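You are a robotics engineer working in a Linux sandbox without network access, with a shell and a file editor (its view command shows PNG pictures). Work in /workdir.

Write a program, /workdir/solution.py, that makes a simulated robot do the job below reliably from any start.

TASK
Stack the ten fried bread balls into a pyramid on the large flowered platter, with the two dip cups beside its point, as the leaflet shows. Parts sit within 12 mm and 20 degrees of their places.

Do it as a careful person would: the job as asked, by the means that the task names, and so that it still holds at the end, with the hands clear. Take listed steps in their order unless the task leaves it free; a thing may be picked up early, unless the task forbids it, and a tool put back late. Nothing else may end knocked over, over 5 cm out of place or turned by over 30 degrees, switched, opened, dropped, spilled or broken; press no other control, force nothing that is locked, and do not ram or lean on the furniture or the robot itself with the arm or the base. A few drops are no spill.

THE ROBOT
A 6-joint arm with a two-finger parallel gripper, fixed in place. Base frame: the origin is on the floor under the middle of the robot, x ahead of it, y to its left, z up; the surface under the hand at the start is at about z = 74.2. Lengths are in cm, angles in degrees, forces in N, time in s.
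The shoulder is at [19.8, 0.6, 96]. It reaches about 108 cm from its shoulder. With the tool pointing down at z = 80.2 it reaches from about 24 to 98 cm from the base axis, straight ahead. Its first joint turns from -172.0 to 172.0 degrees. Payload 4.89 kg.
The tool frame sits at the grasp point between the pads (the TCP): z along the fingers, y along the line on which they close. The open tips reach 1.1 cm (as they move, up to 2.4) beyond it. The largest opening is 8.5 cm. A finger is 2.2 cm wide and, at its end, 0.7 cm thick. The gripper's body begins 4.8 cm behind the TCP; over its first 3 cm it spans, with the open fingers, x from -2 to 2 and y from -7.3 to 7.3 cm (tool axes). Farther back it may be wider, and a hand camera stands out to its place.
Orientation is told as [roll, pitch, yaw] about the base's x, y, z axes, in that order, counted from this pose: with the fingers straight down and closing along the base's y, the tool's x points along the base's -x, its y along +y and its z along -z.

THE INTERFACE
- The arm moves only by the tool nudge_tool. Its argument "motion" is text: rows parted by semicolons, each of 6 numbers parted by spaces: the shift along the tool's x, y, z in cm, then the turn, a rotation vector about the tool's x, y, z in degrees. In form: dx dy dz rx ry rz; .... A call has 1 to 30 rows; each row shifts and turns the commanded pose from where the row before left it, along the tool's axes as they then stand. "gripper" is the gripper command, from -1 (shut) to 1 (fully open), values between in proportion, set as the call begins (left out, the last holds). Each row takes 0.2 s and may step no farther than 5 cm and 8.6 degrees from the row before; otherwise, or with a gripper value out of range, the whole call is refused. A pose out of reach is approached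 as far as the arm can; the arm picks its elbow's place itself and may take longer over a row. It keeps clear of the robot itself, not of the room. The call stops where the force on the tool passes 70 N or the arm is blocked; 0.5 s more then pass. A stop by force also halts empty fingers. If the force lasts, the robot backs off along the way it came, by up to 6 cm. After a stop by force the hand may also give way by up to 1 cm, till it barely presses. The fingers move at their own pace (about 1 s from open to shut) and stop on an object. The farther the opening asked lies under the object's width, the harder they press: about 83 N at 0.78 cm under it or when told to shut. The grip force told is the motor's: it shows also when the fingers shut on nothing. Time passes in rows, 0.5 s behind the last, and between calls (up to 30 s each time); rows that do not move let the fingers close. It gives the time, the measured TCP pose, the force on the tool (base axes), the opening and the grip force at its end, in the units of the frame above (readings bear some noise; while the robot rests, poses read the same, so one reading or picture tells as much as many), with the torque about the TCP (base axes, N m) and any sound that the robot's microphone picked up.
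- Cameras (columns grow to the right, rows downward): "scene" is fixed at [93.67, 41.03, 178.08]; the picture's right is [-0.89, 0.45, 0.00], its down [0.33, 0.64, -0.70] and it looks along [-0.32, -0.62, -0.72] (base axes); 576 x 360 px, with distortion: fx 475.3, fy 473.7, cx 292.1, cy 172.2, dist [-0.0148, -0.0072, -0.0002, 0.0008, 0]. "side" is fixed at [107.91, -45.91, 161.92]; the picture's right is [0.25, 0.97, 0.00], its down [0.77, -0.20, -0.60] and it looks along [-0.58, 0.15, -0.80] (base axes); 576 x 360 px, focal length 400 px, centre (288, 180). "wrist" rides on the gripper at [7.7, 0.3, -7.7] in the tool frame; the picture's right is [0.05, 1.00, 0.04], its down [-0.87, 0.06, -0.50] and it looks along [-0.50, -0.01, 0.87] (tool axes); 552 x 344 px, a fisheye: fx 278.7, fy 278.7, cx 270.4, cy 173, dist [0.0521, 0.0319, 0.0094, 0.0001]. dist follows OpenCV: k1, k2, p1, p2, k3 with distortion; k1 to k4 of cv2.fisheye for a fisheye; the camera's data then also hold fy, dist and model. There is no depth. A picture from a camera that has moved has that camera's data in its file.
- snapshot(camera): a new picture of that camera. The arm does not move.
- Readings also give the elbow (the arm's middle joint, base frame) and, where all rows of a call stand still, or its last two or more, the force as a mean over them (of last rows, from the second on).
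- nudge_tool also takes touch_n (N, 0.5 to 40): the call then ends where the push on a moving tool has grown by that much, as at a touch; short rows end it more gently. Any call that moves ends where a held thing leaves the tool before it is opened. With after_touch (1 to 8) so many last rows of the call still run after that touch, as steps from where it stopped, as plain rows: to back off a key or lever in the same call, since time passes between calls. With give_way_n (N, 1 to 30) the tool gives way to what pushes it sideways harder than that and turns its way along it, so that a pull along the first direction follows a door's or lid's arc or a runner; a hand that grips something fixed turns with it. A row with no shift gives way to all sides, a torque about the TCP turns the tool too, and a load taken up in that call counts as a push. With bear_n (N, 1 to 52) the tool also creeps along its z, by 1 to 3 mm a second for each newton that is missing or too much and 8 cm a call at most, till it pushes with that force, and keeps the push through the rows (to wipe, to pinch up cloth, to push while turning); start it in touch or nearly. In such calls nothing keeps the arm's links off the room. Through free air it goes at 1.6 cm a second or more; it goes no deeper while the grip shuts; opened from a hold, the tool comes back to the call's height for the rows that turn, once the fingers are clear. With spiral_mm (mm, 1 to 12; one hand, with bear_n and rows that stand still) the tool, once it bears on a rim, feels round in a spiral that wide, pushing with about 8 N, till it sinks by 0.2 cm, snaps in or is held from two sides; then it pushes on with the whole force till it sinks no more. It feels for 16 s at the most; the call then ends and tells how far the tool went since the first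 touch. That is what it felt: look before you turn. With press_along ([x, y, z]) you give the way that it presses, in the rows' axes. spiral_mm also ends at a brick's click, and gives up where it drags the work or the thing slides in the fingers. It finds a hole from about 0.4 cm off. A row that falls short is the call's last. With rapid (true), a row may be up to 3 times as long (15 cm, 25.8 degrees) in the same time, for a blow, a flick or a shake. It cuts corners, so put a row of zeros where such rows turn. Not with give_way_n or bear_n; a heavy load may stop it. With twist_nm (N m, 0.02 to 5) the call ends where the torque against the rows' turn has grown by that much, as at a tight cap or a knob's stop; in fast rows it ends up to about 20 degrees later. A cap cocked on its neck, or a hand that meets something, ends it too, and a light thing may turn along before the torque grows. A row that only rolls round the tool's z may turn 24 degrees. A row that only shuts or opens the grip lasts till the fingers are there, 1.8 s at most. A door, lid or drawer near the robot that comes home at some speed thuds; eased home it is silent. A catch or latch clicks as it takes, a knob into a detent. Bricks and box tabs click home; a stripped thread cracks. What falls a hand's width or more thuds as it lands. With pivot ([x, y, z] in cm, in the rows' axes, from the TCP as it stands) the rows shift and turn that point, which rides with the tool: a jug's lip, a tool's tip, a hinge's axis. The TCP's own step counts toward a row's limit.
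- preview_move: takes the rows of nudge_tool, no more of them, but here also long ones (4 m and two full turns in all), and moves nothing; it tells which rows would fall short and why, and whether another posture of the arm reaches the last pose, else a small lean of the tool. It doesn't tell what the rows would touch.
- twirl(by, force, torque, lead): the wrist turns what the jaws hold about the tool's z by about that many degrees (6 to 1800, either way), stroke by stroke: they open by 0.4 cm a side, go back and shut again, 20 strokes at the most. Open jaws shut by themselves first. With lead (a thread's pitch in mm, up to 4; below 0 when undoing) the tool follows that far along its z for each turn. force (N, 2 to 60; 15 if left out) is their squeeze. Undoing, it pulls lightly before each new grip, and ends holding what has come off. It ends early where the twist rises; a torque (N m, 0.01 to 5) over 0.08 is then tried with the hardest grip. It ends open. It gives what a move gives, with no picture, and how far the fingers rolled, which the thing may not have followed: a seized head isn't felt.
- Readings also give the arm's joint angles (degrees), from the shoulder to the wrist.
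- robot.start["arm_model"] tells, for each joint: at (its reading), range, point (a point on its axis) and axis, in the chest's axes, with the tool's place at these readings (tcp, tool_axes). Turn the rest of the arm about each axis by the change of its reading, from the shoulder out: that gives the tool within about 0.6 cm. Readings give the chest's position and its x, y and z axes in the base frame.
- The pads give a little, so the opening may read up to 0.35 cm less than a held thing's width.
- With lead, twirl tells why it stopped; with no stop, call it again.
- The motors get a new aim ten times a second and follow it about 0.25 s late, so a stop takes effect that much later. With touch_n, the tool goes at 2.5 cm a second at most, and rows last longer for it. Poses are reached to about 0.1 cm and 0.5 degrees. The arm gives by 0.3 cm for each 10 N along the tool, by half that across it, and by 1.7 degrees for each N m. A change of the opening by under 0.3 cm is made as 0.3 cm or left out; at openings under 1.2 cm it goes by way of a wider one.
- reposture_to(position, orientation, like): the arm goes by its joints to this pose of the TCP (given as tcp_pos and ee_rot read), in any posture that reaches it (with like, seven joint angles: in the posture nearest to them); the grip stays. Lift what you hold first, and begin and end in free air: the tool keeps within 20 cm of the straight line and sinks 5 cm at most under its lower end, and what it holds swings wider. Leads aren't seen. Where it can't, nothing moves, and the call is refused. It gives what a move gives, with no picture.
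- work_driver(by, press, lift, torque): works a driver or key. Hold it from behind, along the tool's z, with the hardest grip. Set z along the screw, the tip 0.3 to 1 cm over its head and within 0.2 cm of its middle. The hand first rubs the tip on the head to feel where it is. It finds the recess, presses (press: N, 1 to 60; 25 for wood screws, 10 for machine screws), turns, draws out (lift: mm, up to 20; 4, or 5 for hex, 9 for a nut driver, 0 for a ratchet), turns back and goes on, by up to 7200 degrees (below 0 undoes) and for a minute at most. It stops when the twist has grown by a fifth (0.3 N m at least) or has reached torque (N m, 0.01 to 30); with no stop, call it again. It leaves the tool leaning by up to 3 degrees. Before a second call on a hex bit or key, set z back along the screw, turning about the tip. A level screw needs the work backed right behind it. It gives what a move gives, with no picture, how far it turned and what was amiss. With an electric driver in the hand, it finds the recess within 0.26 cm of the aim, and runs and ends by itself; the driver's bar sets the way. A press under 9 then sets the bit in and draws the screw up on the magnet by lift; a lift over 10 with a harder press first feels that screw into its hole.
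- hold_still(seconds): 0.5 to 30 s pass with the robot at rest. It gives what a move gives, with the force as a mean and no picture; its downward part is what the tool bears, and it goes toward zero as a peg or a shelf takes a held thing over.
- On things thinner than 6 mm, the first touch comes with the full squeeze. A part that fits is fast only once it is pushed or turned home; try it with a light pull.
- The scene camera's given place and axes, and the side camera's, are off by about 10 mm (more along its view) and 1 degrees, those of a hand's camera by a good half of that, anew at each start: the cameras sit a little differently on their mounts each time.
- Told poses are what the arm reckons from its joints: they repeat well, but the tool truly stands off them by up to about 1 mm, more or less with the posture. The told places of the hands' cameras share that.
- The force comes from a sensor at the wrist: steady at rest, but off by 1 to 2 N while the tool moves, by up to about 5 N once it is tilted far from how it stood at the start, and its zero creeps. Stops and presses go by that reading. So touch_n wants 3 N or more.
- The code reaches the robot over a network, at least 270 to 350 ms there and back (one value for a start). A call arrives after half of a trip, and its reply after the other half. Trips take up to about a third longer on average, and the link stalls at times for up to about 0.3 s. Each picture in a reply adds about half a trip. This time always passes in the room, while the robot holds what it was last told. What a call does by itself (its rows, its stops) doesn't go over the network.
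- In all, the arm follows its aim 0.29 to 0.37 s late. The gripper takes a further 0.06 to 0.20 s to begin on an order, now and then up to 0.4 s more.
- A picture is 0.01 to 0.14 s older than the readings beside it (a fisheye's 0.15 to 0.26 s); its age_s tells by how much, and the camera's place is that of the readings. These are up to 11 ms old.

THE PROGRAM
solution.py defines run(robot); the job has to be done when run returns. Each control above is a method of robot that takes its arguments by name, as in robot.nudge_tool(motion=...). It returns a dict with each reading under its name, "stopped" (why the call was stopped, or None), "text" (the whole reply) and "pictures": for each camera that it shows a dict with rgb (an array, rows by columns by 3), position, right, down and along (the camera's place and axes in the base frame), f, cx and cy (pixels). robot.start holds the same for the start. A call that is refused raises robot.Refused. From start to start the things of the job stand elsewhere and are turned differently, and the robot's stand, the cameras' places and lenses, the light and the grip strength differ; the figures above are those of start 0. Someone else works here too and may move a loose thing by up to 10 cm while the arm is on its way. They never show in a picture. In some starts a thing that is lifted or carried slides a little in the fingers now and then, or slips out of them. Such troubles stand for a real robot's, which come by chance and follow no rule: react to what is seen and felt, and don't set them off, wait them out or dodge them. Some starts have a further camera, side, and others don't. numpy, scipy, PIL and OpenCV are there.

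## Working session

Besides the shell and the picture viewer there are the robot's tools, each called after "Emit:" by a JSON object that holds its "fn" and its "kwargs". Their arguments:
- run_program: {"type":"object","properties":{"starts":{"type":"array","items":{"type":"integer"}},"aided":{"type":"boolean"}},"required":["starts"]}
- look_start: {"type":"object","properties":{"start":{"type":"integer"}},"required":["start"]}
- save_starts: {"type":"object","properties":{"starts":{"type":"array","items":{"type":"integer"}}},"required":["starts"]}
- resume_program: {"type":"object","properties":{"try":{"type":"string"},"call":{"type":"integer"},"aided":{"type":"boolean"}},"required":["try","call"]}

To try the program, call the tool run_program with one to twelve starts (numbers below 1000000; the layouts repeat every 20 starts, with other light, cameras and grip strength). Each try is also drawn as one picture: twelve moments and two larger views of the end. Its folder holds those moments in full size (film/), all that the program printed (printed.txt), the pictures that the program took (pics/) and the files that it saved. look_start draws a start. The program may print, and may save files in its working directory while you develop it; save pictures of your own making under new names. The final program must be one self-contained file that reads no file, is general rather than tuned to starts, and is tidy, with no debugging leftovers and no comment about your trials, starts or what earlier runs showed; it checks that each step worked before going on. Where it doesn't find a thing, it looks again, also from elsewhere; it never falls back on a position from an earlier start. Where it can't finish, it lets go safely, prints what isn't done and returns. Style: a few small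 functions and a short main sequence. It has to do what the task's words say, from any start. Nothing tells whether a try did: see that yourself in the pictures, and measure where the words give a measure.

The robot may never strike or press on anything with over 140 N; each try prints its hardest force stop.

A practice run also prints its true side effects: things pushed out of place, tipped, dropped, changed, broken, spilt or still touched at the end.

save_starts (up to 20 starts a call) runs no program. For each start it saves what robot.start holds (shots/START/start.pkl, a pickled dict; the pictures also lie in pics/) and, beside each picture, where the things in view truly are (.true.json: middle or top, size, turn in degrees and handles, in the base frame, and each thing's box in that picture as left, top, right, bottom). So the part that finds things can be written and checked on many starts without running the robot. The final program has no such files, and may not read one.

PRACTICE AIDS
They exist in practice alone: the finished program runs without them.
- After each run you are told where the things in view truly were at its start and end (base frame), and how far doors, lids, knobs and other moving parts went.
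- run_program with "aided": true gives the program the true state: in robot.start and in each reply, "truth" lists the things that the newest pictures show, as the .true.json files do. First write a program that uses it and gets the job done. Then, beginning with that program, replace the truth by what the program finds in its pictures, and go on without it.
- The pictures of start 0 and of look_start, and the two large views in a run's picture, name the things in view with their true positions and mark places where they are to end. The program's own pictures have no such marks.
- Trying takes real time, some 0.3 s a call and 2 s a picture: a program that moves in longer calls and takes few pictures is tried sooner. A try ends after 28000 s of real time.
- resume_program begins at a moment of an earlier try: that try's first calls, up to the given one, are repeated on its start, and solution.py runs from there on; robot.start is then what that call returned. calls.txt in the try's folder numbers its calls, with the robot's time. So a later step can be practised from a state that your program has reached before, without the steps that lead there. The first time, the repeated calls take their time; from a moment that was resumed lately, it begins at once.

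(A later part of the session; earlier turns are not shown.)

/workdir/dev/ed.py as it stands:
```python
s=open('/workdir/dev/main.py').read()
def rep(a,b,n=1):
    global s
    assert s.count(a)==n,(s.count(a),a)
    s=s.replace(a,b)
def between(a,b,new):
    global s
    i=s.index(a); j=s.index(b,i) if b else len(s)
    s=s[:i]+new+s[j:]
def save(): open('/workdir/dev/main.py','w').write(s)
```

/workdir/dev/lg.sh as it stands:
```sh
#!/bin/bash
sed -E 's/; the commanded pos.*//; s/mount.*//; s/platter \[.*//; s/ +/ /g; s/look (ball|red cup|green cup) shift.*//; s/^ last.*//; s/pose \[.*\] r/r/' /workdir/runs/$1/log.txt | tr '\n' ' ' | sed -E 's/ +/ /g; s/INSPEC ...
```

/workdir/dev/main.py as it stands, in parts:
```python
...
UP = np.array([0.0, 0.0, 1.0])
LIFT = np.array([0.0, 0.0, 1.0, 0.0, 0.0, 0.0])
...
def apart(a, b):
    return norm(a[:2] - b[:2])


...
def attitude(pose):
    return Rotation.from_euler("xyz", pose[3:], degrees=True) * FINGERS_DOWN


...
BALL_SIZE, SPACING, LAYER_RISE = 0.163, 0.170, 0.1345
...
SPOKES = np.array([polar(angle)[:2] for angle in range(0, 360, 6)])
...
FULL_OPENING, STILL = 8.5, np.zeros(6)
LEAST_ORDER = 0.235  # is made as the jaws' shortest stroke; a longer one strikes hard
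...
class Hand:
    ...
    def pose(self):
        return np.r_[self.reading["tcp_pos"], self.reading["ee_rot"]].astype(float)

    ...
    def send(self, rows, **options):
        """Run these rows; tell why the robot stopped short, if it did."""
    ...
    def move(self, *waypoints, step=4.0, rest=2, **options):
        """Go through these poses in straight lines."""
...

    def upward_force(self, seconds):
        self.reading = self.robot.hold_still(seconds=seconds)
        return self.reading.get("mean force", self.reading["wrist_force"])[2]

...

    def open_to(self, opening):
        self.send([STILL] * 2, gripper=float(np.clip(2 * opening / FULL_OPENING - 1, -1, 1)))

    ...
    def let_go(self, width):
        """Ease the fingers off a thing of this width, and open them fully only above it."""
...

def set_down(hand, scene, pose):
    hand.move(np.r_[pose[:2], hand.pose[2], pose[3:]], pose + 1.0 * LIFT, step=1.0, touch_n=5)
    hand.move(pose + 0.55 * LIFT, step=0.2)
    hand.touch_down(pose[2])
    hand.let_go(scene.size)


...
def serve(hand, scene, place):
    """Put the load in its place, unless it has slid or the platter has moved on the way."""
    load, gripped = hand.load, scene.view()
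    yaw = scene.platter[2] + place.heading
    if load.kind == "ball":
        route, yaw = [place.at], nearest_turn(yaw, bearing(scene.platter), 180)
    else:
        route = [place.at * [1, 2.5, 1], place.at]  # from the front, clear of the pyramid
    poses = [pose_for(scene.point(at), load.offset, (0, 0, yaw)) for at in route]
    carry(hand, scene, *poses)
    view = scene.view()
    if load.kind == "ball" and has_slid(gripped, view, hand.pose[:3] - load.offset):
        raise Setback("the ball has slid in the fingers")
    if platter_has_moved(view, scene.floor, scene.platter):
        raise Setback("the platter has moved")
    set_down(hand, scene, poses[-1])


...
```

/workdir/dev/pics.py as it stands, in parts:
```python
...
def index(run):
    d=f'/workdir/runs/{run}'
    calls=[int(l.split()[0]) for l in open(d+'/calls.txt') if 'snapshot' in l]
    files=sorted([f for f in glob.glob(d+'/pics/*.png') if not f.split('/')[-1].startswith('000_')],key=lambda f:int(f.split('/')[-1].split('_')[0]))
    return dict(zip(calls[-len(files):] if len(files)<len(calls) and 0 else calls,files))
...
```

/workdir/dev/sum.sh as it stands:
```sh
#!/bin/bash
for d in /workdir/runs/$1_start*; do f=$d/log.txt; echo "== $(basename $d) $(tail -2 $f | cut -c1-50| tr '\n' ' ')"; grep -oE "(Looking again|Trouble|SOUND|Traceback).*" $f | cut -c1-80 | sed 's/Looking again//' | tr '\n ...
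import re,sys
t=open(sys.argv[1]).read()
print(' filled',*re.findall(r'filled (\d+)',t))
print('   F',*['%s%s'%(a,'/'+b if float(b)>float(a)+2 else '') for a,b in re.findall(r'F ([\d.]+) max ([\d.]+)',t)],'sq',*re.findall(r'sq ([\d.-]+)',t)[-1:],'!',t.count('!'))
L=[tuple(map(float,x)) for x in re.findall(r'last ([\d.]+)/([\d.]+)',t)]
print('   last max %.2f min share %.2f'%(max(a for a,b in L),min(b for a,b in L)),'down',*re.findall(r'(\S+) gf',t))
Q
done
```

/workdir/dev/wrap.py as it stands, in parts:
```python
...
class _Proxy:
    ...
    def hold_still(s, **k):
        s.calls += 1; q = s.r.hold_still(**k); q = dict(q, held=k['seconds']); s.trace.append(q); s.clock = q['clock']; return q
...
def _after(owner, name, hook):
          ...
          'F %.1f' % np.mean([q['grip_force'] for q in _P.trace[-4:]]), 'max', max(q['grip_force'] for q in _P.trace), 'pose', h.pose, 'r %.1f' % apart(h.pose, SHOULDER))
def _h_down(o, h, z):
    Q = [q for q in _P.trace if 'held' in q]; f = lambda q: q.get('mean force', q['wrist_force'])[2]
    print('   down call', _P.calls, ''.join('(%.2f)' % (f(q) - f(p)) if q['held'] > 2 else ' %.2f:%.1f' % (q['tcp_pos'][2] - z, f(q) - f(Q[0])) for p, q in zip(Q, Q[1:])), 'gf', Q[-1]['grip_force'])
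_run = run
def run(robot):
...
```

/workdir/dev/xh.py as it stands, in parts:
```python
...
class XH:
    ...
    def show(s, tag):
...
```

Emit:
{"fn": "resume_program", "kwargs": {"try": "041_start44", "call": 688, "aided": true}}

```text
start 44: the program ran to its end; ended at 1510 s after 34 calls; force stops 0; side effects: none; picture: runs/043_start44/film.png
truly, at the start (base frame, cm): fried bread ball middle [37.9, -44.2, 76.3], turned 83.0 degrees; fried bread ball middle [70.4, 12.8, 76.3], turned -130.0 degrees; fried bread ball middle [46.5, -43.0, 76.3], turned 60.0 degrees; fried bread ball middle [79.1, 14.5, 76.3], turned 69.0 degrees; fried bread ball middle [47.3, -36.8, 76.3], turned 38.0 degrees; fried bread ball middle [76.3, 22.8, 76.3], turned 50.0 degrees; fried bread ball middle [41.5, -32.0, 76.3], turned 140.0 degrees; fried bread ball middle [69.4, 21.2, 76.3], turned -136.0 degrees; fried bread ball middle [35.1, -38.1, 76.3], turned 108.0 degrees; fried bread ball middle [64.9, 15.8, 76.3], turned -93.0 degrees; tomato sauce cup middle [51.3, 11.0, 75.3], turned -134.0 degrees; mint chutney cup middle [27.1, -27.2, 75.3], turned -121.0 degrees; steel draining plate middle [72.0, 18.2, 74.4], turned 50.0 degrees
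truly, at the end (base frame, cm): fried bread ball middle [56.0, -14.0, 76.4], turned 111.0 degrees; fried bread ball middle [58.1, -16.1, 80.0], turned 82.0 degrees; fried bread ball middle [64.5, -11.2, 76.4], turned 90.0 degrees; fried bread ball middle [58.9, -13.3, 83.6], turned 38.0 degrees; fried bread ball middle [57.5, -19.1, 76.4], turned -12.0 degrees; fried bread ball middle [56.6, -11.2, 80.1], turned 19.0 degrees; fried bread ball middle [60.9, -14.9, 76.4], turned 108.0 degrees; fried bread ball middle [61.7, -12.1, 80.1], turned -105.0 degrees; fried bread ball middle [59.4, -10.4, 76.4], turned 19.0 degrees; fried bread ball middle [54.5, -9.3, 76.4], turned -133.0 degrees; tomato sauce cup middle [51.3, 11.0, 75.3], turned -134.0 degrees; mint chutney cup middle [27.1, -27.2, 75.3], turned -121.0 degrees; large flowered platter middle [57.0, -11.6, 74.6], turned -131.0 degrees; platter leaflet middle [84.3, -26.5, 87.9], turned -124.0 degrees; steel draining plate middle [43.2, -39.7, 74.4], turned 41.0 degrees; steel draining plate middle [72.0, 18.2, 74.4], turned 50.0 degrees
   r 5.57 a 150 z 76.40 tilt 0;   r 5.71 a 30 z 76.40 tilt 0;   r 5.40 a 269 z 76.40 tilt 0;   r 2.77 a 330 z 76.40 tilt 0;   r 2.82 a 91 z 76.40 tilt 0;   r 2.78 a 207 z 76.40 tilt 0;   r 2.85 a 30 z 80.10 tilt 7;   r 2.64 a 271 z 80.20 tilt 2;   r 2.92 a 149 z 80.20 tilt 4;   r 0.16 a 272 z 84.70 tilt 1;[4.6, 4.6, 4.5] [  57.   -11.6 -131.    28.2]
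start z 86.07 w 4.27 F [ 0.01  0.31 -0.73] 0/0/0 0/0/0 0/0/0 0/0/0 0/0/0 0/0/0 0/0/7 0/0/2 0/0/4 0/0/1
85.96 -0.6 [ 0.02 -0.01 -0.01]; 85.96 -0.6 [0.   0.03 0.  ]; 85.86 -0.5 [-0.01  0.02  0.  ]; 85.73 -0.3 [ 0.   -0.01 -0.01]; 85.62 0.1 [ 0.14 -0.01  0.23]; 85.51 -0.5 [ 0.13 -0.06  0.2 ]; 85.38 -0.3 [ 0.14 -0.08  0.18]; 
pressed z 85.38 w 4.27 F [ 0.1   0.34 -0.47] 9/0/0 0/0/0 28/0/0 9/0/0 0/0/0 0/0/0 0/0/7 21/-10/5 0/0/3 -6/-70/1
open z 85.37 w 4.56 F [-0.29  0.49 -0.41] 51/0/0 41/0/0 28/0/0 9/0/0 0/0/0 0/0/0 22/-10/7 21/-10/5 22/-10/4 18/-110/13
open z 85.37 w 4.85 F [-0.15  0.63 -0.3 ] 51/0/0 41/0/0 28/0/0 9/0/0 0/0/0 0/0/0 22/-10/7 21/-10/5 22/-10/4 11/-110/12
open z 85.37 w 5.16 F [-0.16  0.62 -0.3 ] 51/0/0 41/0/0 28/0/0 9/0/0 0/0/0 0/0/0 22/-10/7 21/-10/5 22/-10/4 11/-110/12
```

```bash
cd /workdir
cat > dev/x7.py <<'E'
def F(h,t):
    h.upward_force(t); return np.array(h.reading.get('mean force',h.reading['wrist_force']))
def run(robot):
    x=XH(robot); h=x.h; x.show('start'); p0=h.pose[:3]; step=-.1*UP; slopes=[]
    ang=lambda v:(np.degrees(np.arctan2(v[1],v[0]))-x.plat[2]+180)%360
    for i in range(24):
        h.send([np.r_[attitude(h.pose).inv().apply(step),0,0,0],STILL]); a=F(h,1.5); e=a-F(h,5); step=-.1*UP
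        print(h.pose[:3]-p0,'%.1f'%a[2],'ebb %.2f lat %.2f from %.0f'%(e[2],norm(e[:2]),ang(e)))
        if e[2]>.09:
            slopes.append(e[:2]/e[2]); fall=(slopes@SPOKES.T).min(0)
            if fall.max()<.2: break
            step=np.r_[.12*SPOKES[fall.argmax()],0]
    x.show('pressed')
    for i in range(3):
        h.open_to(h.opening+LEAST_ORDER)
    h.move(h.pose+5*LIFT,step=1.5,rest=1); x.show('up')
E
cat dev/main.py dev/xh.py dev/x7.py > solution.py
```

```text
(no output)
```

Emit:
{"fn": "resume_program", "kwargs": {"try": "041_start44", "call": 688, "aided": true}}

```text
start 44: the program ran to its end; ended at 1546 s after 44 calls; force stops 0; side effects: none; picture: runs/044_start44/film.png
truly, at the start (base frame, cm): fried bread ball middle [37.9, -44.2, 76.3], turned 83.0 degrees; fried bread ball middle [70.4, 12.8, 76.3], turned -130.0 degrees; fried bread ball middle [46.5, -43.0, 76.3], turned 60.0 degrees; fried bread ball middle [79.1, 14.5, 76.3], turned 69.0 degrees; fried bread ball middle [47.3, -36.8, 76.3], turned 38.0 degrees; fried bread ball middle [76.3, 22.8, 76.3], turned 50.0 degrees; fried bread ball middle [41.5, -32.0, 76.3], turned 140.0 degrees; fried bread ball middle [69.4, 21.2, 76.3], turned -136.0 degrees; fried bread ball middle [35.1, -38.1, 76.3], turned 108.0 degrees; fried bread ball middle [64.9, 15.8, 76.3], turned -93.0 degrees; tomato sauce cup middle [51.3, 11.0, 75.3], turned -134.0 degrees; mint chutney cup middle [27.1, -27.2, 75.3], turned -121.0 degrees; steel draining plate middle [72.0, 18.2, 74.4], turned 50.0 degrees
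truly, at the end (base frame, cm): fried bread ball middle [56.0, -14.0, 76.4], turned 111.0 degrees; fried bread ball middle [58.1, -16.0, 80.0], turned 82.0 degrees; fried bread ball middle [64.4, -11.2, 76.4], turned 92.0 degrees; fried bread ball middle [58.9, -13.1, 83.7], turned 41.0 degrees; fried bread ball middle [57.6, -18.8, 76.4], turned -12.0 degrees; fried bread ball middle [56.6, -11.2, 80.1], turned 20.0 degrees; fried bread ball middle [61.7, -12.1, 80.1], turned -103.0 degrees; fried bread ball middle [59.4, -10.4, 76.4], turned 19.0 degrees; fried bread ball middle [54.4, -9.3, 76.4], turned -132.0 degrees; tomato sauce cup middle [51.3, 11.0, 75.3], turned -134.0 degrees; mint chutney cup middle [27.1, -27.2, 75.3], turned -121.0 degrees; large flowered platter middle [57.0, -11.6, 74.6], turned -131.0 degrees; platter leaflet middle [84.3, -26.5, 87.9], turned -124.0 degrees; steel draining plate middle [43.2, -39.7, 74.4], turned 41.0 degrees; steel draining plate middle [72.0, 18.2, 74.4], turned 50.0 degrees
   r 5.57 a 150 z 76.40 tilt 0;   r 5.71 a 30 z 76.40 tilt 0;   r 5.40 a 269 z 76.40 tilt 0;   r 2.77 a 330 z 76.40 tilt 0;   r 2.78 a 207 z 76.40 tilt 0;   r 2.85 a 30 z 80.10 tilt 7;   r 2.64 a 271 z 80.20 tilt 2;   r 2.92 a 149 z 80.20 tilt 4;   r 0.16 a 272 z 84.70 tilt 1;[4.6, 4.6, 4.5] [  57.   -11.6 -131.    28.2]
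start z 86.07 w 4.27 F [ 0.01  0.31 -0.73] 0/0/0 0/0/0 0/0/0 0/0/0 0/0/0 0/0/7 0/0/2 0/0/4 0/0/1
[ 0.03 -0.01 -0.11] -0.6 ebb -0.01 lat 0.02 from 284
[ 0.03 -0.01 -0.11] -0.6 ebb 0.00 lat 0.03 from 41
[ 0.01 -0.02 -0.21] -0.5 ebb 0.00 lat 0.02 from 68
[ 0.01  0.01 -0.34] -0.3 ebb -0.01 lat 0.01 from 221
[ 0.03 -0.01 -0.45] 0.1 ebb 0.23 lat 0.14 from 307
[ 0.14 -0.04 -0.46] -0.5 ebb -0.02 lat 0.04 from 165
[ 0.17 -0.04 -0.58] -0.5 ebb 0.07 lat 0.08 from 288
[ 0.17 -0.02 -0.66] -0.7 ebb 0.00 lat 0.04 from 86
[ 0.17 -0.04 -0.77] -0.1 ebb 0.22 lat 0.18 from 302
[ 0.31 -0.06 -0.8 ] -0.8 ebb 0.07 lat 0.04 from 165
[ 0.3  -0.05 -0.88] -0.8 ebb 0.01 lat 0.04 from 311
[ 0.31 -0.08 -0.98] 0.2 ebb 0.35 lat 0.06 from 320
pressed z 85.09 w 4.27 F [-0.09  0.74 -0.16] 41/0/0 10/0/0 36/0/0 9/0/0 0/0/0 12/-10/6 21/-10/5 22/-10/3 2/-100/1
up z 90.15 w 5.11 F [-0.1  0.7 -0.7] 41/0/0 10/0/0 36/0/0 9/0/0 0/0/0 12/-10/7 21/-10/5 22/-10/3 2/-100/1
```

Emit:
{"fn": "resume_program", "kwargs": {"try": "036_start44", "call": 624, "aided": true}}

```text
start 44: the program ran to its end; ended at 1408 s after 38 calls; force stops 0; side effects: none; picture: runs/045_start44/film.png
truly, at the start (base frame, cm): fried bread ball middle [37.9, -44.2, 76.3], turned 83.0 degrees; fried bread ball middle [70.4, 12.8, 76.3], turned -130.0 degrees; fried bread ball middle [46.5, -43.0, 76.3], turned 60.0 degrees; fried bread ball middle [79.1, 14.5, 76.3], turned 69.0 degrees; fried bread ball middle [47.3, -36.8, 76.3], turned 38.0 degrees; fried bread ball middle [76.3, 22.8, 76.3], turned 50.0 degrees; fried bread ball middle [41.5, -32.0, 76.3], turned 140.0 degrees; fried bread ball middle [69.4, 21.2, 76.3], turned -136.0 degrees; fried bread ball middle [35.1, -38.1, 76.3], turned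 108.0 degrees; fried bread ball middle [64.9, 15.8, 76.3], turned -93.0 degrees; tomato sauce cup middle [51.3, 11.0, 75.3], turned -134.0 degrees; mint chutney cup middle [27.1, -27.2, 75.3], turned -121.0 degrees; steel draining plate middle [72.0, 18.2, 74.4], turned 50.0 degrees
truly, at the end (base frame, cm): fried bread ball middle [56.0, -14.0, 76.4], turned 109.0 degrees; fried bread ball middle [58.1, -15.9, 80.1], turned 139.0 degrees; fried bread ball middle [64.5, -11.0, 76.4], turned 90.0 degrees; fried bread ball middle [58.9, -13.1, 83.6], turned 40.0 degrees; fried bread ball middle [57.5, -19.0, 76.4], turned -143.0 degrees; fried bread ball middle [56.6, -11.2, 80.1], turned 18.0 degrees; fried bread ball middle [61.0, -15.2, 76.4], turned 111.0 degrees; fried bread ball middle [61.6, -12.2, 79.9], turned -78.0 degrees; fried bread ball middle [59.3, -10.0, 76.4], turned 2.0 degrees; fried bread ball middle [54.4, -9.3, 76.4], turned -132.0 degrees; tomato sauce cup middle [51.3, 11.0, 75.3], turned -134.0 degrees; mint chutney cup middle [27.1, -27.2, 75.3], turned -121.0 degrees; large flowered platter middle [57.0, -11.6, 74.6], turned -131.0 degrees; platter leaflet middle [84.3, -26.5, 87.9], turned -124.0 degrees; steel draining plate middle [43.2, -39.6, 74.4], turned 41.0 degrees; steel draining plate middle [72.0, 18.2, 74.4], turned 50.0 degrees
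   r 5.92 a 151 z 76.40 tilt 0;   r 5.83 a 29 z 76.40 tilt 113;   r 5.68 a 269 z 76.40 tilt 0;   r 2.77 a 330 z 76.40 tilt 0;   r 3.03 a 90 z 76.40 tilt 0;   r 3.05 a 210 z 76.40 tilt 0;   r 2.75 a 30 z 80.10 tilt 6;   r 2.78 a 268 z 80.10 tilt 1;   r 2.92 a 149 z 80.00 tilt 1;   r 0.02 a 314 z 84.40 tilt 0;[4.6, 4.6, 4.5] [  57.   -11.6 -131.    28.2]
start z 85.88 w 4.20 F [ 0.11  0.74 -0.43] 0/0/0 0/0/113 0/0/0 0/0/0 0/0/0 0/0/0 0/0/6 0/0/1 0/0/1 0/0/0
[ 0.03 -0.01 -0.12] -0.6 ebb 0.02 lat 0.03 from 23
[ 0.01  0.   -0.22] -0.4 ebb 0.01 lat 0.04 from 75
[ 0.02  0.   -0.34] -0.5 ebb 0.01 lat 0.03 from 176
[ 0.    0.01 -0.44] -0.5 ebb 0.00 lat 0.02 from 221
[ 0.    0.01 -0.44] -0.5 ebb -0.03 lat 0.01 from 176
[ 0.01 -0.01 -0.64] 0.2 ebb 0.25 lat 0.08 from 311
[ 0.17 -0.03 -0.66] -0.4 ebb 0.01 lat 0.02 from 68
[ 0.17 -0.03 -0.66] -0.4 ebb 0.01 lat 0.02 from 41
[ 0.16 -0.02 -0.76] -0.0 ebb 0.12 lat 0.07 from 327
[ 0.25  0.03 -0.79] -0.3 ebb 0.10 lat 0.13 from 160
pressed z 85.09 w 4.20 F [-0.07  0.35 -0.37] 19/0/0 20/0/113 7/0/0 9/0/0 7/0/0 10/0/0 12/0/8 7/0/1 0/-10/2 25/-80/0
up z 90.06 w 5.09 F [-0.4  0.7 -0.7] 22/0/0 20/0/113 7/0/0 9/0/0 7/0/0 10/0/0 12/0/8 7/0/1 10/-10/1 15/-80/0
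```

```bash
cd /workdir/dev && cp main.py main_v4.py && python3 - <<'E'
import ed
ed.between('    def upward_force(self, seconds):','    def open_to(','''    def mean_force(self, seconds):
        self.reading = self.robot.hold_still(seconds=seconds)
        return np.array(self.reading.get("mean force", self.reading["wrist_force"]))

    def touch_down(self, z, hollow):
        """Sink by millimetres to about this height, until the load is borne.

        A firm seat pushes back hard. Balls give way, with a force that ebbs at rest; its slant
        leads down into the hollow between them, where the load is borne from all sides.
        """
        upward, slants, step = [self.mean_force(0.5)[2]], [], -0.1 * UP
        for _ in range(24):
            self.send([np.r_[attitude(self.pose).inv().apply(step), 0, 0, 0], STILL])
            force, height, step = self.mean_force(1.5), self.pose[2] - z, -0.1 * UP
            if height < -0.6 or force[2] - min(upward[-2:]) > 1.3 + 2 * max(height, 0):
                return
            upward.append(force[2])
            ebb = force - self.mean_force(5) if height < 0.35 else np.zeros(3)
            if ebb[2] > 0.09:
                slants.append(ebb[:2] / ebb[2])
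                falls = (slants @ SPOKES.T).min(0)
                if not hollow or falls.max() < 0.2:
                    return
                step = np.r_[0.12 * SPOKES[falls.argmax()], 0]

''')
ed.rep('def set_down(hand, scene, pose):','def set_down(hand, scene, pose, hollow=False):')
ed.rep('hand.touch_down(pose[2])','hand.touch_down(pose[2], hollow)')
ed.rep('set_down(hand, scene, poses[-1])','set_down(hand, scene, poses[-1], hollow=place.at[2] > LAYER_RISE / 2)')
ed.save()
s=open('wrap.py').read(); i=s.index('def _h_down'); j=s.index('_run = run')
s=s[:i]+'''def _h_down(o, h, z, hollow):
    Q = [q for q in _P.trace if 'held' in q]; f = lambda q: np.array(q.get('mean force', q['wrist_force'])); out = ''
    for p, q in zip(Q, Q[1:]):
        e = f(p) - f(q)
        if q['held'] < 2: last = ' %.2f:%.1f' % (q['tcp_pos'][2] - z, f(q)[2] - f(Q[0])[2])
        elif e[2] > .09: out += last + '(%.2f,%.2f@%.0f)' % (e[2], norm(e[:2]), np.degrees(np.arctan2(e[1], e[0]))); last = ''
    print('   down call', _P.calls, out + last, 'side %.2f' % apart(np.array(Q[0]['tcp_pos']), h.pose), 'gf', Q[-1]['grip_force'])
'''+s[j:]; open('wrap.py','w').write(s)
E
cd ..
cat > dev/x7.py <<'E'
def run(robot):
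    global _P
    _P=_Proxy(robot); _after(Hand,'touch_down',_h_down)
    x=XH(_P); h=x.h; x.show('start')
    h.touch_down(h.pose[2]-.55,True); x.show('pressed'); h.let_go(4.6); x.show('up')
E
cat dev/main.py dev/wrap.py dev/xh.py dev/x7.py > solution.py
```

```text
(no output)
```

Emit:
{"fn": "resume_program", "kwargs": {"try": "036_start44", "call": 960, "aided": true}}

```text
start 44: the program ran to its end; ended at 2102 s after 36 calls; force stops 0; side effects: none; picture: runs/046_start44/film.png
truly, at the start (base frame, cm): fried bread ball middle [37.9, -44.2, 76.3], turned 83.0 degrees; fried bread ball middle [70.4, 12.8, 76.3], turned -130.0 degrees; fried bread ball middle [46.5, -43.0, 76.3], turned 60.0 degrees; fried bread ball middle [79.1, 14.5, 76.3], turned 69.0 degrees; fried bread ball middle [47.3, -36.8, 76.3], turned 38.0 degrees; fried bread ball middle [76.3, 22.8, 76.3], turned 50.0 degrees; fried bread ball middle [41.5, -32.0, 76.3], turned 140.0 degrees; fried bread ball middle [69.4, 21.2, 76.3], turned -136.0 degrees; fried bread ball middle [35.1, -38.1, 76.3], turned 108.0 degrees; fried bread ball middle [64.9, 15.8, 76.3], turned -93.0 degrees; tomato sauce cup middle [51.3, 11.0, 75.3], turned -134.0 degrees; mint chutney cup middle [27.1, -27.2, 75.3], turned -121.0 degrees; steel draining plate middle [72.0, 18.2, 74.4], turned 50.0 degrees
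truly, at the end (base frame, cm): fried bread ball middle [56.0, -14.0, 76.4], turned 110.0 degrees; fried bread ball middle [57.5, -19.1, 76.4], turned 142.0 degrees; fried bread ball middle [58.6, -13.3, 83.6], turned 19.0 degrees; fried bread ball middle [58.2, -16.1, 79.9], turned -64.0 degrees; fried bread ball middle [61.1, -12.2, 79.7], turned -94.0 degrees; fried bread ball middle [56.6, -11.1, 80.0], turned 19.0 degrees; fried bread ball middle [64.3, -11.4, 76.4], turned -95.0 degrees; fried bread ball middle [59.4, -9.8, 76.4], turned 3.0 degrees; fried bread ball middle [54.3, -9.2, 76.4], turned -133.0 degrees; tomato sauce cup middle [51.3, 11.0, 75.3], turned -134.0 degrees; mint chutney cup middle [27.1, -27.2, 75.3], turned -121.0 degrees; large flowered platter middle [57.0, -11.6, 74.6], turned -131.0 degrees; platter leaflet middle [84.3, -26.5, 87.9], turned -124.0 degrees; steel draining plate middle [43.1, -39.5, 74.4], turned 41.0 degrees; steel draining plate middle [72.0, 18.2, 74.4], turned 50.0 degrees
   r 6.12 a 29 z 76.40 tilt 0;   r 5.51 a 148 z 76.40 tilt 0;   r 5.82 a 269 z 76.40 tilt 0;   r 2.87 a 329 z 76.40 tilt 0;   r 3.15 a 210 z 76.40 tilt 0;   r 3.05 a 31 z 79.90 tilt 4;   r 2.32 a 151 z 79.80 tilt 100;   r 2.85 a 269 z 80.00 tilt 3;   r 0.10 a 235 z 84.50 tilt 0;[4.6, 4.6, 4.5] [  57.   -11.6 -131.    28.2]
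start z 85.99 w 4.20 F [-0.27  0.49 -0.93] 0/0/0 0/0/0 0/0/0 0/0/0 0/0/0 0/0/4 0/0/100 0/0/3 0/0/0
   down call 29  0.00:0.4(0.13,0.10@169) -0.13:0.4(0.24,0.12@-55) -0.15:0.3(0.16,0.08@-40) side 0.23 gf 2.6
pressed z 85.28 w 4.20 F [ 0.18  0.79 -0.76] 0/0/0 10/0/0 7/0/0 0/0/0 10/0/0 0/0/5 9/0/100 7/0/4 12/-70/2
up z 90.27 w 8.52 F [-0.23  0.7  -0.25] 0/0/0 32/0/0 7/0/0 0/0/0 22/0/0 0/0/5 22/-10/101 7/0/5 14/-90/9
```

Emit:
{"fn": "resume_program", "kwargs": {"try": "036_start44", "call": 1920, "aided": true}}

```text
start 44: the program ran to its end; ended at 4201 s after 43 calls; force stops 0; side effects: none; picture: runs/047_start44/film.png
truly, at the start (base frame, cm): fried bread ball middle [37.9, -44.2, 76.3], turned 83.0 degrees; fried bread ball middle [70.4, 12.8, 76.3], turned -130.0 degrees; fried bread ball middle [46.5, -43.0, 76.3], turned 60.0 degrees; fried bread ball middle [79.1, 14.5, 76.3], turned 69.0 degrees; fried bread ball middle [47.3, -36.8, 76.3], turned 38.0 degrees; fried bread ball middle [76.3, 22.8, 76.3], turned 50.0 degrees; fried bread ball middle [41.5, -32.0, 76.3], turned 140.0 degrees; fried bread ball middle [69.4, 21.2, 76.3], turned -136.0 degrees; fried bread ball middle [35.1, -38.1, 76.3], turned 108.0 degrees; fried bread ball middle [64.9, 15.8, 76.3], turned -93.0 degrees; tomato sauce cup middle [51.3, 11.0, 75.3], turned -134.0 degrees; mint chutney cup middle [27.1, -27.2, 75.3], turned -121.0 degrees; steel draining plate middle [72.0, 18.2, 74.4], turned 50.0 degrees
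truly, at the end (base frame, cm): fried bread ball middle [54.6, -14.8, 76.4], turned 107.0 degrees; fried bread ball middle [47.2, -37.1, 76.3], turned 120.0 degrees; fried bread ball middle [62.8, -17.3, 76.4], turned 13.0 degrees; fried bread ball middle [46.3, -43.4, 76.3], turned -105.0 degrees; fried bread ball middle [64.4, 15.7, 76.2], turned -35.0 degrees; fried bread ball middle [56.2, -9.9, 76.5], turned 52.0 degrees; fried bread ball middle [59.9, -13.5, 76.4], turned 126.0 degrees; fried bread ball middle [69.9, 12.7, 76.3], turned -74.0 degrees; fried bread ball middle [60.6, -8.4, 76.4], turned -6.0 degrees; fried bread ball middle [52.1, -7.5, 76.4], turned -124.0 degrees; tomato sauce cup middle [51.3, 11.0, 75.3], turned -134.0 degrees; mint chutney cup middle [27.1, -27.2, 75.3], turned -121.0 degrees; large flowered platter middle [57.0, -11.6, 74.6], turned -131.0 degrees; platter leaflet middle [84.3, -26.5, 87.9], turned -124.0 degrees; steel draining plate middle [43.1, -39.5, 74.4], turned 41.0 degrees; steel draining plate middle [72.0, 18.2, 74.4], turned 50.0 degrees
   r 8.67 a 271 z 76.40 tilt 0;   r 4.46 a 333 z 76.40 tilt 0;   r 5.85 a 85 z 76.40 tilt 0;   r 4.07 a 259 z 76.50 tilt 91;   r 5.06 a 199 z 76.40 tilt 0;   r 1.24 a 112 z 76.40 tilt 165;[4.6, 4.6, 4.5] [  57.   -11.6 -131.    28.2]
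start z 88.65 w 4.13 F [-0.49  0.73 -0.09] 0/0/0 0/0/0 0/0/0 0/0/91 0/0/0 0/0/165
   down call 36  -0.67:0.5 side 0.03 gf 0.1
pressed z 87.43 w 4.13 F [-0.17  0.95  0.45] 0/0/0 0/0/0 0/0/0 0/0/91 0/0/0 0/0/165
up z 92.41 w 8.52 F [-0.45  0.5  -0.74] 0/0/0 0/0/0 0/0/0 0/0/91 0/0/0 0/0/165
```

Emit:
{"fn": "resume_program", "kwargs": {"try": "036_start44", "call": 2555, "aided": true}}

```text
start 44: the program ran to its end; ended at 5555 s after 44 calls; force stops 0; side effects: none; picture: runs/048_start44/film.png
truly, at the start (base frame, cm): fried bread ball middle [37.9, -44.2, 76.3], turned 83.0 degrees; fried bread ball middle [70.4, 12.8, 76.3], turned -130.0 degrees; fried bread ball middle [46.5, -43.0, 76.3], turned 60.0 degrees; fried bread ball middle [79.1, 14.5, 76.3], turned 69.0 degrees; fried bread ball middle [47.3, -36.8, 76.3], turned 38.0 degrees; fried bread ball middle [76.3, 22.8, 76.3], turned 50.0 degrees; fried bread ball middle [41.5, -32.0, 76.3], turned 140.0 degrees; fried bread ball middle [69.4, 21.2, 76.3], turned -136.0 degrees; fried bread ball middle [35.1, -38.1, 76.3], turned 108.0 degrees; fried bread ball middle [64.9, 15.8, 76.3], turned -93.0 degrees; tomato sauce cup middle [51.3, 11.0, 75.3], turned -134.0 degrees; mint chutney cup middle [27.1, -27.2, 75.3], turned -121.0 degrees; steel draining plate middle [72.0, 18.2, 74.4], turned 50.0 degrees
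truly, at the end (base frame, cm): fried bread ball middle [54.6, -14.8, 76.4], turned 107.0 degrees; fried bread ball middle [47.2, -37.1, 76.3], turned 120.0 degrees; fried bread ball middle [62.8, -17.3, 76.4], turned 13.0 degrees; fried bread ball middle [46.3, -43.4, 76.3], turned -105.0 degrees; fried bread ball middle [64.4, 15.7, 76.2], turned -35.0 degrees; fried bread ball middle [56.1, -9.8, 76.5], turned 51.0 degrees; fried bread ball middle [59.9, -13.5, 76.4], turned 126.0 degrees; fried bread ball middle [69.9, 12.7, 76.3], turned -74.0 degrees; fried bread ball middle [60.6, -8.4, 76.4], turned -6.0 degrees; fried bread ball middle [52.1, -7.4, 76.4], turned -125.0 degrees; tomato sauce cup middle [51.3, 11.0, 75.3], turned -134.0 degrees; mint chutney cup middle [27.1, -27.2, 75.3], turned -121.0 degrees; large flowered platter middle [57.0, -11.6, 74.6], turned -131.0 degrees; platter leaflet middle [84.3, -26.5, 87.9], turned -124.0 degrees; steel draining plate middle [43.1, -39.5, 74.4], turned 41.0 degrees; steel draining plate middle [72.0, 18.2, 74.4], turned 50.0 degrees
   r 8.74 a 270 z 76.40 tilt 0;   r 4.46 a 333 z 76.40 tilt 0;   r 5.85 a 85 z 76.40 tilt 0;   r 4.21 a 260 z 76.50 tilt 91;   r 5.06 a 199 z 76.40 tilt 0;   r 1.24 a 112 z 76.40 tilt 165;[4.6, 4.6, 4.5] [  57.   -11.6 -131.    28.2]
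start z 88.54 w 4.20 F [-0.64  0.7   0.26] 0/0/0 0/0/0 0/0/0 0/0/91 0/0/0 0/0/165
   down call 37  -0.66:0.0 side 0.01 gf 0.0
pressed z 87.33 w 4.20 F [-0.49  0.97  0.3 ] 0/0/0 0/0/0 0/0/0 0/0/91 0/0/0 0/0/165
up z 92.29 w 8.47 F [-0.23  0.62 -0.41] 0/0/0 0/0/0 0/0/0 0/0/91 0/0/0 0/0/165
```

```bash
cd /workdir; cat dev/main.py dev/wrap.py > solution.py; sed -i "s/re.findall(r'(\\\\S+) gf',t)/re.findall(r'(-?[\\\\d.]+):\\\\S+ side',t)/" dev/sum.sh; grep down dev/sum.sh
```

```text
print('   last max %.2f min share %.2f'%(max(a for a,b in L),min(b for a,b in L)),'down',*re.findall(r'(-?[\d.]+):\S+ side',t))
```

Emit:
{"fn": "run_program", "kwargs": {"starts": [44]}}

```text
start 44: the program ran to its end; ended at 3827 s after 1676 calls; force stops 0; side effects: none; picture: runs/049_start44/film.png
truly, at the start (base frame, cm): fried bread ball middle [37.9, -44.2, 76.3], turned 83.0 degrees; fried bread ball middle [70.4, 12.8, 76.3], turned -130.0 degrees; fried bread ball middle [46.5, -43.0, 76.3], turned 60.0 degrees; fried bread ball middle [79.1, 14.5, 76.3], turned 69.0 degrees; fried bread ball middle [47.3, -36.8, 76.3], turned 38.0 degrees; fried bread ball middle [76.3, 22.8, 76.3], turned 50.0 degrees; fried bread ball middle [41.5, -32.0, 76.3], turned 140.0 degrees; fried bread ball middle [69.4, 21.2, 76.3], turned -136.0 degrees; fried bread ball middle [35.1, -38.1, 76.3], turned 108.0 degrees; fried bread ball middle [64.9, 15.8, 76.3], turned -93.0 degrees; tomato sauce cup middle [51.3, 11.0, 75.3], turned -134.0 degrees; mint chutney cup middle [27.1, -27.2, 75.3], turned -121.0 degrees; steel draining plate middle [72.0, 18.2, 74.4], turned 50.0 degrees
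truly, at the end (base frame, cm): fried bread ball middle [64.3, -11.2, 76.4], turned 122.0 degrees; fried bread ball middle [55.6, -13.8, 76.4], turned 136.0 degrees; fried bread ball middle [58.2, -15.7, 79.8], turned -102.0 degrees; fried bread ball middle [61.6, -12.2, 79.9], turned 140.0 degrees; fried bread ball middle [57.7, -19.0, 76.4], turned -107.0 degrees; fried bread ball middle [59.1, -10.2, 76.5], turned -74.0 degrees; fried bread ball middle [58.7, -13.0, 83.6], turned 116.0 degrees; fried bread ball middle [56.3, -11.0, 80.1], turned -100.0 degrees; fried bread ball middle [61.5, -15.2, 76.4], turned 0.0 degrees; fried bread ball middle [54.3, -9.1, 76.4], turned -143.0 degrees; tomato sauce cup middle [56.7, -2.7, 75.8], turned 147.0 degrees; mint chutney cup middle [48.2, -12.4, 75.8], turned -98.0 degrees; large flowered platter middle [57.0, -11.6, 74.6], turned -131.0 degrees; platter leaflet middle [84.3, -26.5, 87.9], turned -124.0 degrees; steel draining plate middle [43.2, -39.8, 74.4], turned 41.0 degrees
```

```bash
cd /workdir && bash dev/sum.sh 049; bash dev/lg.sh 049_start44 '1,$p' | sed -E 's/grip [-0-9.! ]+F/F/'
```

```text
== 049_start44 The pyramid and both cups are in place. END calls 1676 cpu 33 
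 filled 0 1 2 3 4 5 6 7 8 9 0 0 0 0 0 0 0 0 0 0 1 2 3 4 5 6 7 6 6 7 8 9 10 11 12
   F 3.0 3.0 3.4 2.9 5.7 3.1 3.1 3.2 2.7 5.2 3.3 4.5 2.8 2.4 3.0 3.0 2.7 4.5 4.8 5.6/15.1 3.0 2.9 3.2 5.5 5.6 3.8 3.3 3.1 2.5 2.5 3.1 3.6 28.7 28.5 sq ! 1
   last max 0.21 min share 0.85 down 0.12 0.12 0.13 0.06 0.28 0.09 -0.04 0.14 -0.13 -0.31 -0.25 -0.35 -0.11 -0.18 -0.10 -0.13 0.08 0.15 -0.11 -0.08 0.11 0.10 0.13 0.20 0.21 0.08 -0.37 -0.10 -0.02 -0.29 0.02 -0.24 -0.00 0.04
SURVEY call 30 {'ball': 10, 'red cup': 1, 'green cup': 1} level 76.40 
I 34 t 75 filled 0 strays [] off F 3.0 max 3.3 r 47.8 down call 69 0.12:1.9 side 0.02 gf 2.9 
I 78 t 162 filled 1 strays [] off 2 F 3.0 max 3.2 r 48.1 down call 114 0.12:2.1 side 0.02 gf 2.8 
I 123 t 260 filled 2 strays [] off 1 1 F 3.4 max 3.5 r 54.5 down call 159 0.13:1.8 side 0.03 gf 3.6 
I 168 t 357 filled 3 strays [] off 1 2 1 F 2.9 max 3.0 r 55.3 down call 204 0.06:1.4 side 0.02 gf 2.1 
I 213 t 452 filled 4 strays [] off 0 1 1 1 F 5.7 max 6.0 r 59.2 down call 246 0.28:2.7 side 0.04 gf 5.1 
I 255 t 538 filled 5 strays [] off 1 1 2 2 2 F 3.1 max 3.2 r 61.0 down call 291 0.09:1.1 side 0.01 gf 2.8 
I 300 t 633 filled 6 strays [] off 0 1 1 2 2 1 F 3.1 max 3.4 r 65.8 down call 346 -0.02:0.2(0.21,0.13@-45) -0.04:0.4(0.12,0.07@56) -0.04:0.3(0.17,0.08@180) side 0.14 gf 2.5 
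I 355 t 763 filled 7 strays [] off - 1 1 - 1 1 1 F 3.2 max 3.6 r 66.9 down call 391 0.15:0.7(0.24,0.08@97) 0.14:0.1(0.10,0.10@-37) side 0.10 gf 2.8 
I 400 t 859 filled 8 strays [] off - 2 1 - - 2 2 1 F 2.7 max 3.0 r 74.0 down call 449 -0.03:0.6(0.21,0.12@-166) -0.13:0.7(0.24,0.11@63) -0.13:0.2(0.14,0.02@-90) side 0.21 gf 2.7 
I 458 t 1001 filled 9 strays [] off - - - - - 2 2 1 2 F 5.2 max 5.7 r 74.7 down call 510 -0.06:-0.1(0.18,0.13@-29) -0.18:0.3(0.20,0.11@-5) -0.31:0.2(0.21,0.07@146) side 0.26 gf 4.8 
I 520 t 1152 filled 0 strays [[55.3, -14.5, 76.3], [60.1, -14.0, 76.6], [51.4, -6.4, 76.3], [68.4, -9.9, 76.6], [55.3, -9.8, 76.5], [58.2, -18.4, 76.3], [64.0, -11.3, 76.6], [59.8, -9.2, 76.3], [57.2, -22.7, 76.4], [63.7, -17.1, 76.2]] off F 3.3 max 3.5 r 63.1 down call 562 -0.25:1.9(0.15,0.07@-135) side 0.01 gf 2.9 
I 571 t 1272 filled 0 strays [[60.1, -14.0, 76.5], [58.2, -18.2, 76.2], [55.3, -14.4, 76.1], [59.8, -9.2, 76.2], [63.9, -11.4, 76.5], [55.3, -9.7, 76.4], [63.6, -17.2, 76.2], [51.5, -6.4, 76.2], [57.3, -22.9, 76.2]] off F 4.5 max 4.7 r 56.1 down call 614 -0.35:0.9(0.14,0.05@-37) side 0.01 gf 4.4 
I 624 t 1402 filled 0 strays [[60.1, -14.1, 76.8], [59.8, -9.3, 76.5], [51.5, -6.4, 76.4], [55.2, -14.4, 76.4], [63.7, -11.4, 76.8], [58.2, -18.2, 76.5], [63.5, -17.0, 76.4], [55.3, -9.7, 76.7]] off F 2.8 max 3.3 r 46.0 down call 661 -0.11:2.2 side 0.01 gf 2.2 
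I 670 t 1510 filled 0 strays [[60.0, -14.0, 76.7], [59.8, -9.2, 76.3], [55.3, -14.5, 76.3], [63.8, -11.4, 76.7], [58.2, -18.1, 76.4], [55.3, -9.8, 76.6], [63.7, -17.1, 76.3]] off F 2.4 max 2.7 r 50.2 down call 710 -0.18:1.9(0.10,0.08@-40) side 0.05 gf 1.7 
I 719 t 1630 filled 0 strays [[65.1, -11.0, 76.3], [60.0, -14.1, 76.7], [55.1, -14.6, 76.4], [63.7, -17.2, 76.4], [59.7, -9.2, 76.4], [58.1, -18.5, 76.4]] off F 3.0 max 3.3 r 51.3 down call 756 -0.10:1.6 side 0.03 gf 2.6 
I 765 t 1739 filled 0 strays [[60.2, -14.1, 76.6], [65.1, -10.9, 76.4], [59.7, -9.2, 76.3], [58.2, -18.5, 76.3], [63.7, -17.2, 76.3]] off F 3.0 max 3.4 r 55.4 down call 803 -0.13:0.2(0.10,0.11@15) side 0.01 gf 2.7 
I 812 t 1854 filled 0 strays [[60.0, -14.3, 76.8], [59.7, -9.2, 76.4], [65.1, -11.1, 76.5], [63.8, -17.1, 76.5]] off F 2.7 max 3.2 r 60.3 down call 842 0.08:1.6 side 0.01 gf 2.6 
I 851 t 1938 filled 0 strays [[60.1, -14.1, 76.6], [65.2, -11.0, 76.4], [59.7, -9.2, 76.3]] off F 4.5 max 4.8 r 55.9 down call 882 0.15:2.9 side 0.01 gf 4.1 
I 891 t 2033 filled 0 strays [[65.1, -11.0, 76.3], [59.8, -9.1, 76.3]] off F 4.8 max 5.2 r 60.2 down call 931 -0.11:3.7 side 0.02 gf 5.3 
I 941 t 2153 filled 0 strays [[59.8, -9.0, 76.4]] off F 5.6 max 15.1 r 54.6 down call 979 -0.08:2.0 side 0.02 gf 2.2 
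I 988 t 2254 filled 1 strays [] off 1 F 3.0 max 3.6 r 47.8 down call 1024 0.11:3.1 side 0.05 gf 3.9 
I 1033 t 2350 filled 2 strays [] off 3 0 F 2.9 max 3.5 r 48.0 down call 1069 0.10:1.0(0.12,0.04@-153) side 0.02 gf 2.4 
I 1078 t 2446 filled 3 strays [] off 1 1 2 F 3.2 max 3.6 r 55.2 down call 1111 0.13:1.2(0.72,0.13@129) side 0.01 gf 3.3 
I 1120 t 2531 filled 4 strays [] off 0 1 2 2 F 5.5 max 5.8 r 59.0 down call 1155 0.20:3.1 side 0.01 gf 5.3 
I 1164 t 2622 filled 5 strays [] off 2 1 2 2 1 F 5.6 max 5.9 r 60.9 down call 1200 0.21:3.1 side 0.01 gf 5.7 
I 1209 t 2718 filled 6 strays [] off 0 1 2 1 1 2 F 3.8 max 4.3 r 65.2 down call 1249 0.08:1.1(0.12,0.11@-139) 0.08:0.8(0.13,0.04@-14) side 0.12 gf 3.8 
I 1259 t 2830 filled 7 strays [] off 4 1 4 10 2 2 6 F 3.3 max 3.6 r 66.9 down call 1310 -0.09:0.7(0.14,0.07@-56) -0.37:0.6(0.32,0.04@45) side 0.16 gf 2.3 
I 1319 t 2975 filled 6 strays [[58.1, -16.4, 79.4], [57.5, -19.5, 76.3]] off - 1 4 - 1 2 F 3.1 max 3.4 r 54.7 down call 1356 -0.10:1.4 side 0.01 gf 3.3 
I 1365 t 3085 filled 6 strays [[57.5, -19.9, 76.4]] off - 2 5 - 2 1 F 2.5 max 2.8 r 55.2 down call 1404 -0.02:2.5 side 0.01 gf 2.4 
I 1413 t 3196 filled 7 strays [] off - 1 4 1 - 2 2 F 2.5 max 2.9 r 47.9 down call 1465 -0.12:0.5(0.13,0.05@68) -0.27:0.1(0.11,0.07@124) -0.29:0.5(0.11,0.09@-49) side 0.26 gf 2.6 
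I 1474 t 3349 filled 8 strays [] off - 0 4 2 - 2 3 3 F 3.1 max 3.4 r 73.9 down call 1520 0.25:0.6(0.12,0.07@180) 0.16:0.9(0.13,0.11@49) 0.02:0.4(0.22,0.14@-163) side 0.19 gf 2.1 
I 1529 t 3482 filled 9 strays [] off - - 5 3 - 1 3 3 3 F 3.6 max 3.8 r 74.4 down call 1578 -0.22:0.1(0.10,0.08@104) -0.24:0.3(0.20,0.18@-49) side 0.11 gf 2.9 
I 1587 t 3622 filled 10 strays [] off - - - 3 - 1 2 2 5 1 F 28.7 max 28.9 r 46.6 down call 1625 -0.00:3.2 side 0.01 gf 28.3 
I 1633 t 3731 filled 11 strays [] off - - - 3 - 3 1 2 5 1 0 F 28.5 max 28.8 r 34.5 down call 1667 0.04:3.4 side 0.03 gf 28.1 
I 1675 t 3824 filled 12 strays [] off - - - 2 - 3 1 4 6 1 0 1 The pyramid and both cups are in place. END calls 1676 cpu 33 
```

```bash
cd /workdir; cat > dev/x7.py <<'E'
def run(robot):
    x=XH(robot); h=x.h; x.show('start')
    for i in range(4):
        h.open_to(h.opening+LEAST_ORDER); x.show('open gf %.1f'%h.reading['grip_force'])
    h.mean_force(5); x.show('wait')
    h.move(h.pose+5*LIFT,step=1.5,rest=1); x.show('up')
E
cat dev/main.py dev/xh.py dev/x7.py > solution.py
```

```text
(no output)
```

Emit:
{"fn": "resume_program", "kwargs": {"try": "049_start44", "call": 510, "aided": true}}

```text
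start 44: the program ran to its end; ended at 1155 s after 14 calls; force stops 0; side effects: fried ball is still touched; picture: runs/050_start44/film.png
truly, at the start (base frame, cm): fried bread ball middle [37.9, -44.2, 76.3], turned 83.0 degrees; fried bread ball middle [70.4, 12.8, 76.3], turned -130.0 degrees; fried bread ball middle [46.5, -43.0, 76.3], turned 60.0 degrees; fried bread ball middle [79.1, 14.5, 76.3], turned 69.0 degrees; fried bread ball middle [47.3, -36.8, 76.3], turned 38.0 degrees; fried bread ball middle [76.3, 22.8, 76.3], turned 50.0 degrees; fried bread ball middle [41.5, -32.0, 76.3], turned 140.0 degrees; fried bread ball middle [69.4, 21.2, 76.3], turned -136.0 degrees; fried bread ball middle [35.1, -38.1, 76.3], turned 108.0 degrees; fried bread ball middle [64.9, 15.8, 76.3], turned -93.0 degrees; tomato sauce cup middle [51.3, 11.0, 75.3], turned -134.0 degrees; mint chutney cup middle [27.1, -27.2, 75.3], turned -121.0 degrees; steel draining plate middle [72.0, 18.2, 74.4], turned 50.0 degrees
truly, at the end (base frame, cm): fried bread ball middle [55.9, -14.1, 76.4], turned 112.0 degrees; fried bread ball middle [58.3, -15.9, 79.9], turned 140.0 degrees; fried bread ball middle [64.4, -11.2, 76.4], turned 88.0 degrees; fried bread ball middle [58.9, -13.1, 88.6], turned 44.0 degrees; fried bread ball middle [57.6, -18.9, 76.4], turned -11.0 degrees; fried bread ball middle [56.5, -11.2, 80.0], turned 20.0 degrees; fried bread ball middle [61.3, -15.1, 76.4], turned 112.0 degrees; fried bread ball middle [61.6, -12.1, 80.0], turned -101.0 degrees; fried bread ball middle [59.3, -10.2, 76.4], turned 25.0 degrees; fried bread ball middle [54.3, -9.2, 76.4], turned -133.0 degrees; tomato sauce cup middle [51.3, 11.0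, 75.3], turned -134.0 degrees; mint chutney cup middle [27.1, -27.2, 75.3], turned -121.0 degrees; large flowered platter middle [57.0, -11.6, 74.6], turned -131.0 degrees; platter leaflet middle [84.3, -26.5, 87.9], turned -124.0 degrees; steel draining plate middle [43.2, -39.7, 74.4], turned 41.0 degrees; steel draining plate middle [72.0, 18.2, 74.4], turned 50.0 degrees
   r 5.99 a 149 z 76.40 tilt 0;   r 5.91 a 30 z 76.40 tilt 0;   r 5.90 a 270 z 76.40 tilt 0;   r 3.00 a 331 z 76.40 tilt 0;   r 3.26 a 93 z 76.40 tilt 0;   r 2.96 a 210 z 76.40 tilt 0;   r 2.83 a 32 z 79.90 tilt 8;   r 2.92 a 271 z 80.00 tilt 4;   r 3.04 a 150 z 80.00 tilt 4;   r 0.18 a 131 z 83.50 tilt 0;[4.6, 4.6, 4.5] [  57.   -11.6 -131.    28.2]
start z 84.99 w 4.03 F [ 0.22  0.21 -0.42] 0/0/0 0/0/0 0/0/0 0/0/0 0/0/0 0/0/0 0/0/8 0/0/4 0/0/4 0/0/0
open gf 4.5 z 84.99 w 4.03 F [ 0.2   0.21 -0.53] 0/0/0 0/0/0 0/0/0 0/0/0 0/0/0 0/0/0 0/0/8 0/0/4 0/0/4 0/0/0
open gf 4.3 z 84.99 w 4.03 F [ 0.16  0.21 -0.49] 0/0/0 0/0/0 0/0/0 0/0/0 0/0/0 0/0/0 0/0/8 0/0/4 0/0/4 0/0/0
open gf 4.7 z 84.99 w 4.03 F [ 0.19  0.21 -0.48] 0/0/0 0/0/0 0/0/0 0/0/0 0/0/0 0/0/0 0/0/8 0/0/4 0/0/4 0/0/0
open gf 4.2 z 84.99 w 4.03 F [ 0.2   0.2  -0.49] 0/0/0 0/0/0 0/0/0 0/0/0 0/0/0 0/0/0 0/0/8 0/0/4 0/0/4 0/0/0
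wait z 84.99 w 4.03 F [ 0.18  0.18 -0.5 ] 0/0/0 0/0/0 0/0/0 0/0/0 0/0/0 0/0/0 0/0/8 0/0/4 0/0/4 0/0/0
up z 90.03 w 4.03 F [ 0.   0.3 -1.3] 0/0/0 0/0/0 0/0/0 0/0/0 0/0/0 0/0/0 0/0/8 0/0/4 0/0/4 -
```

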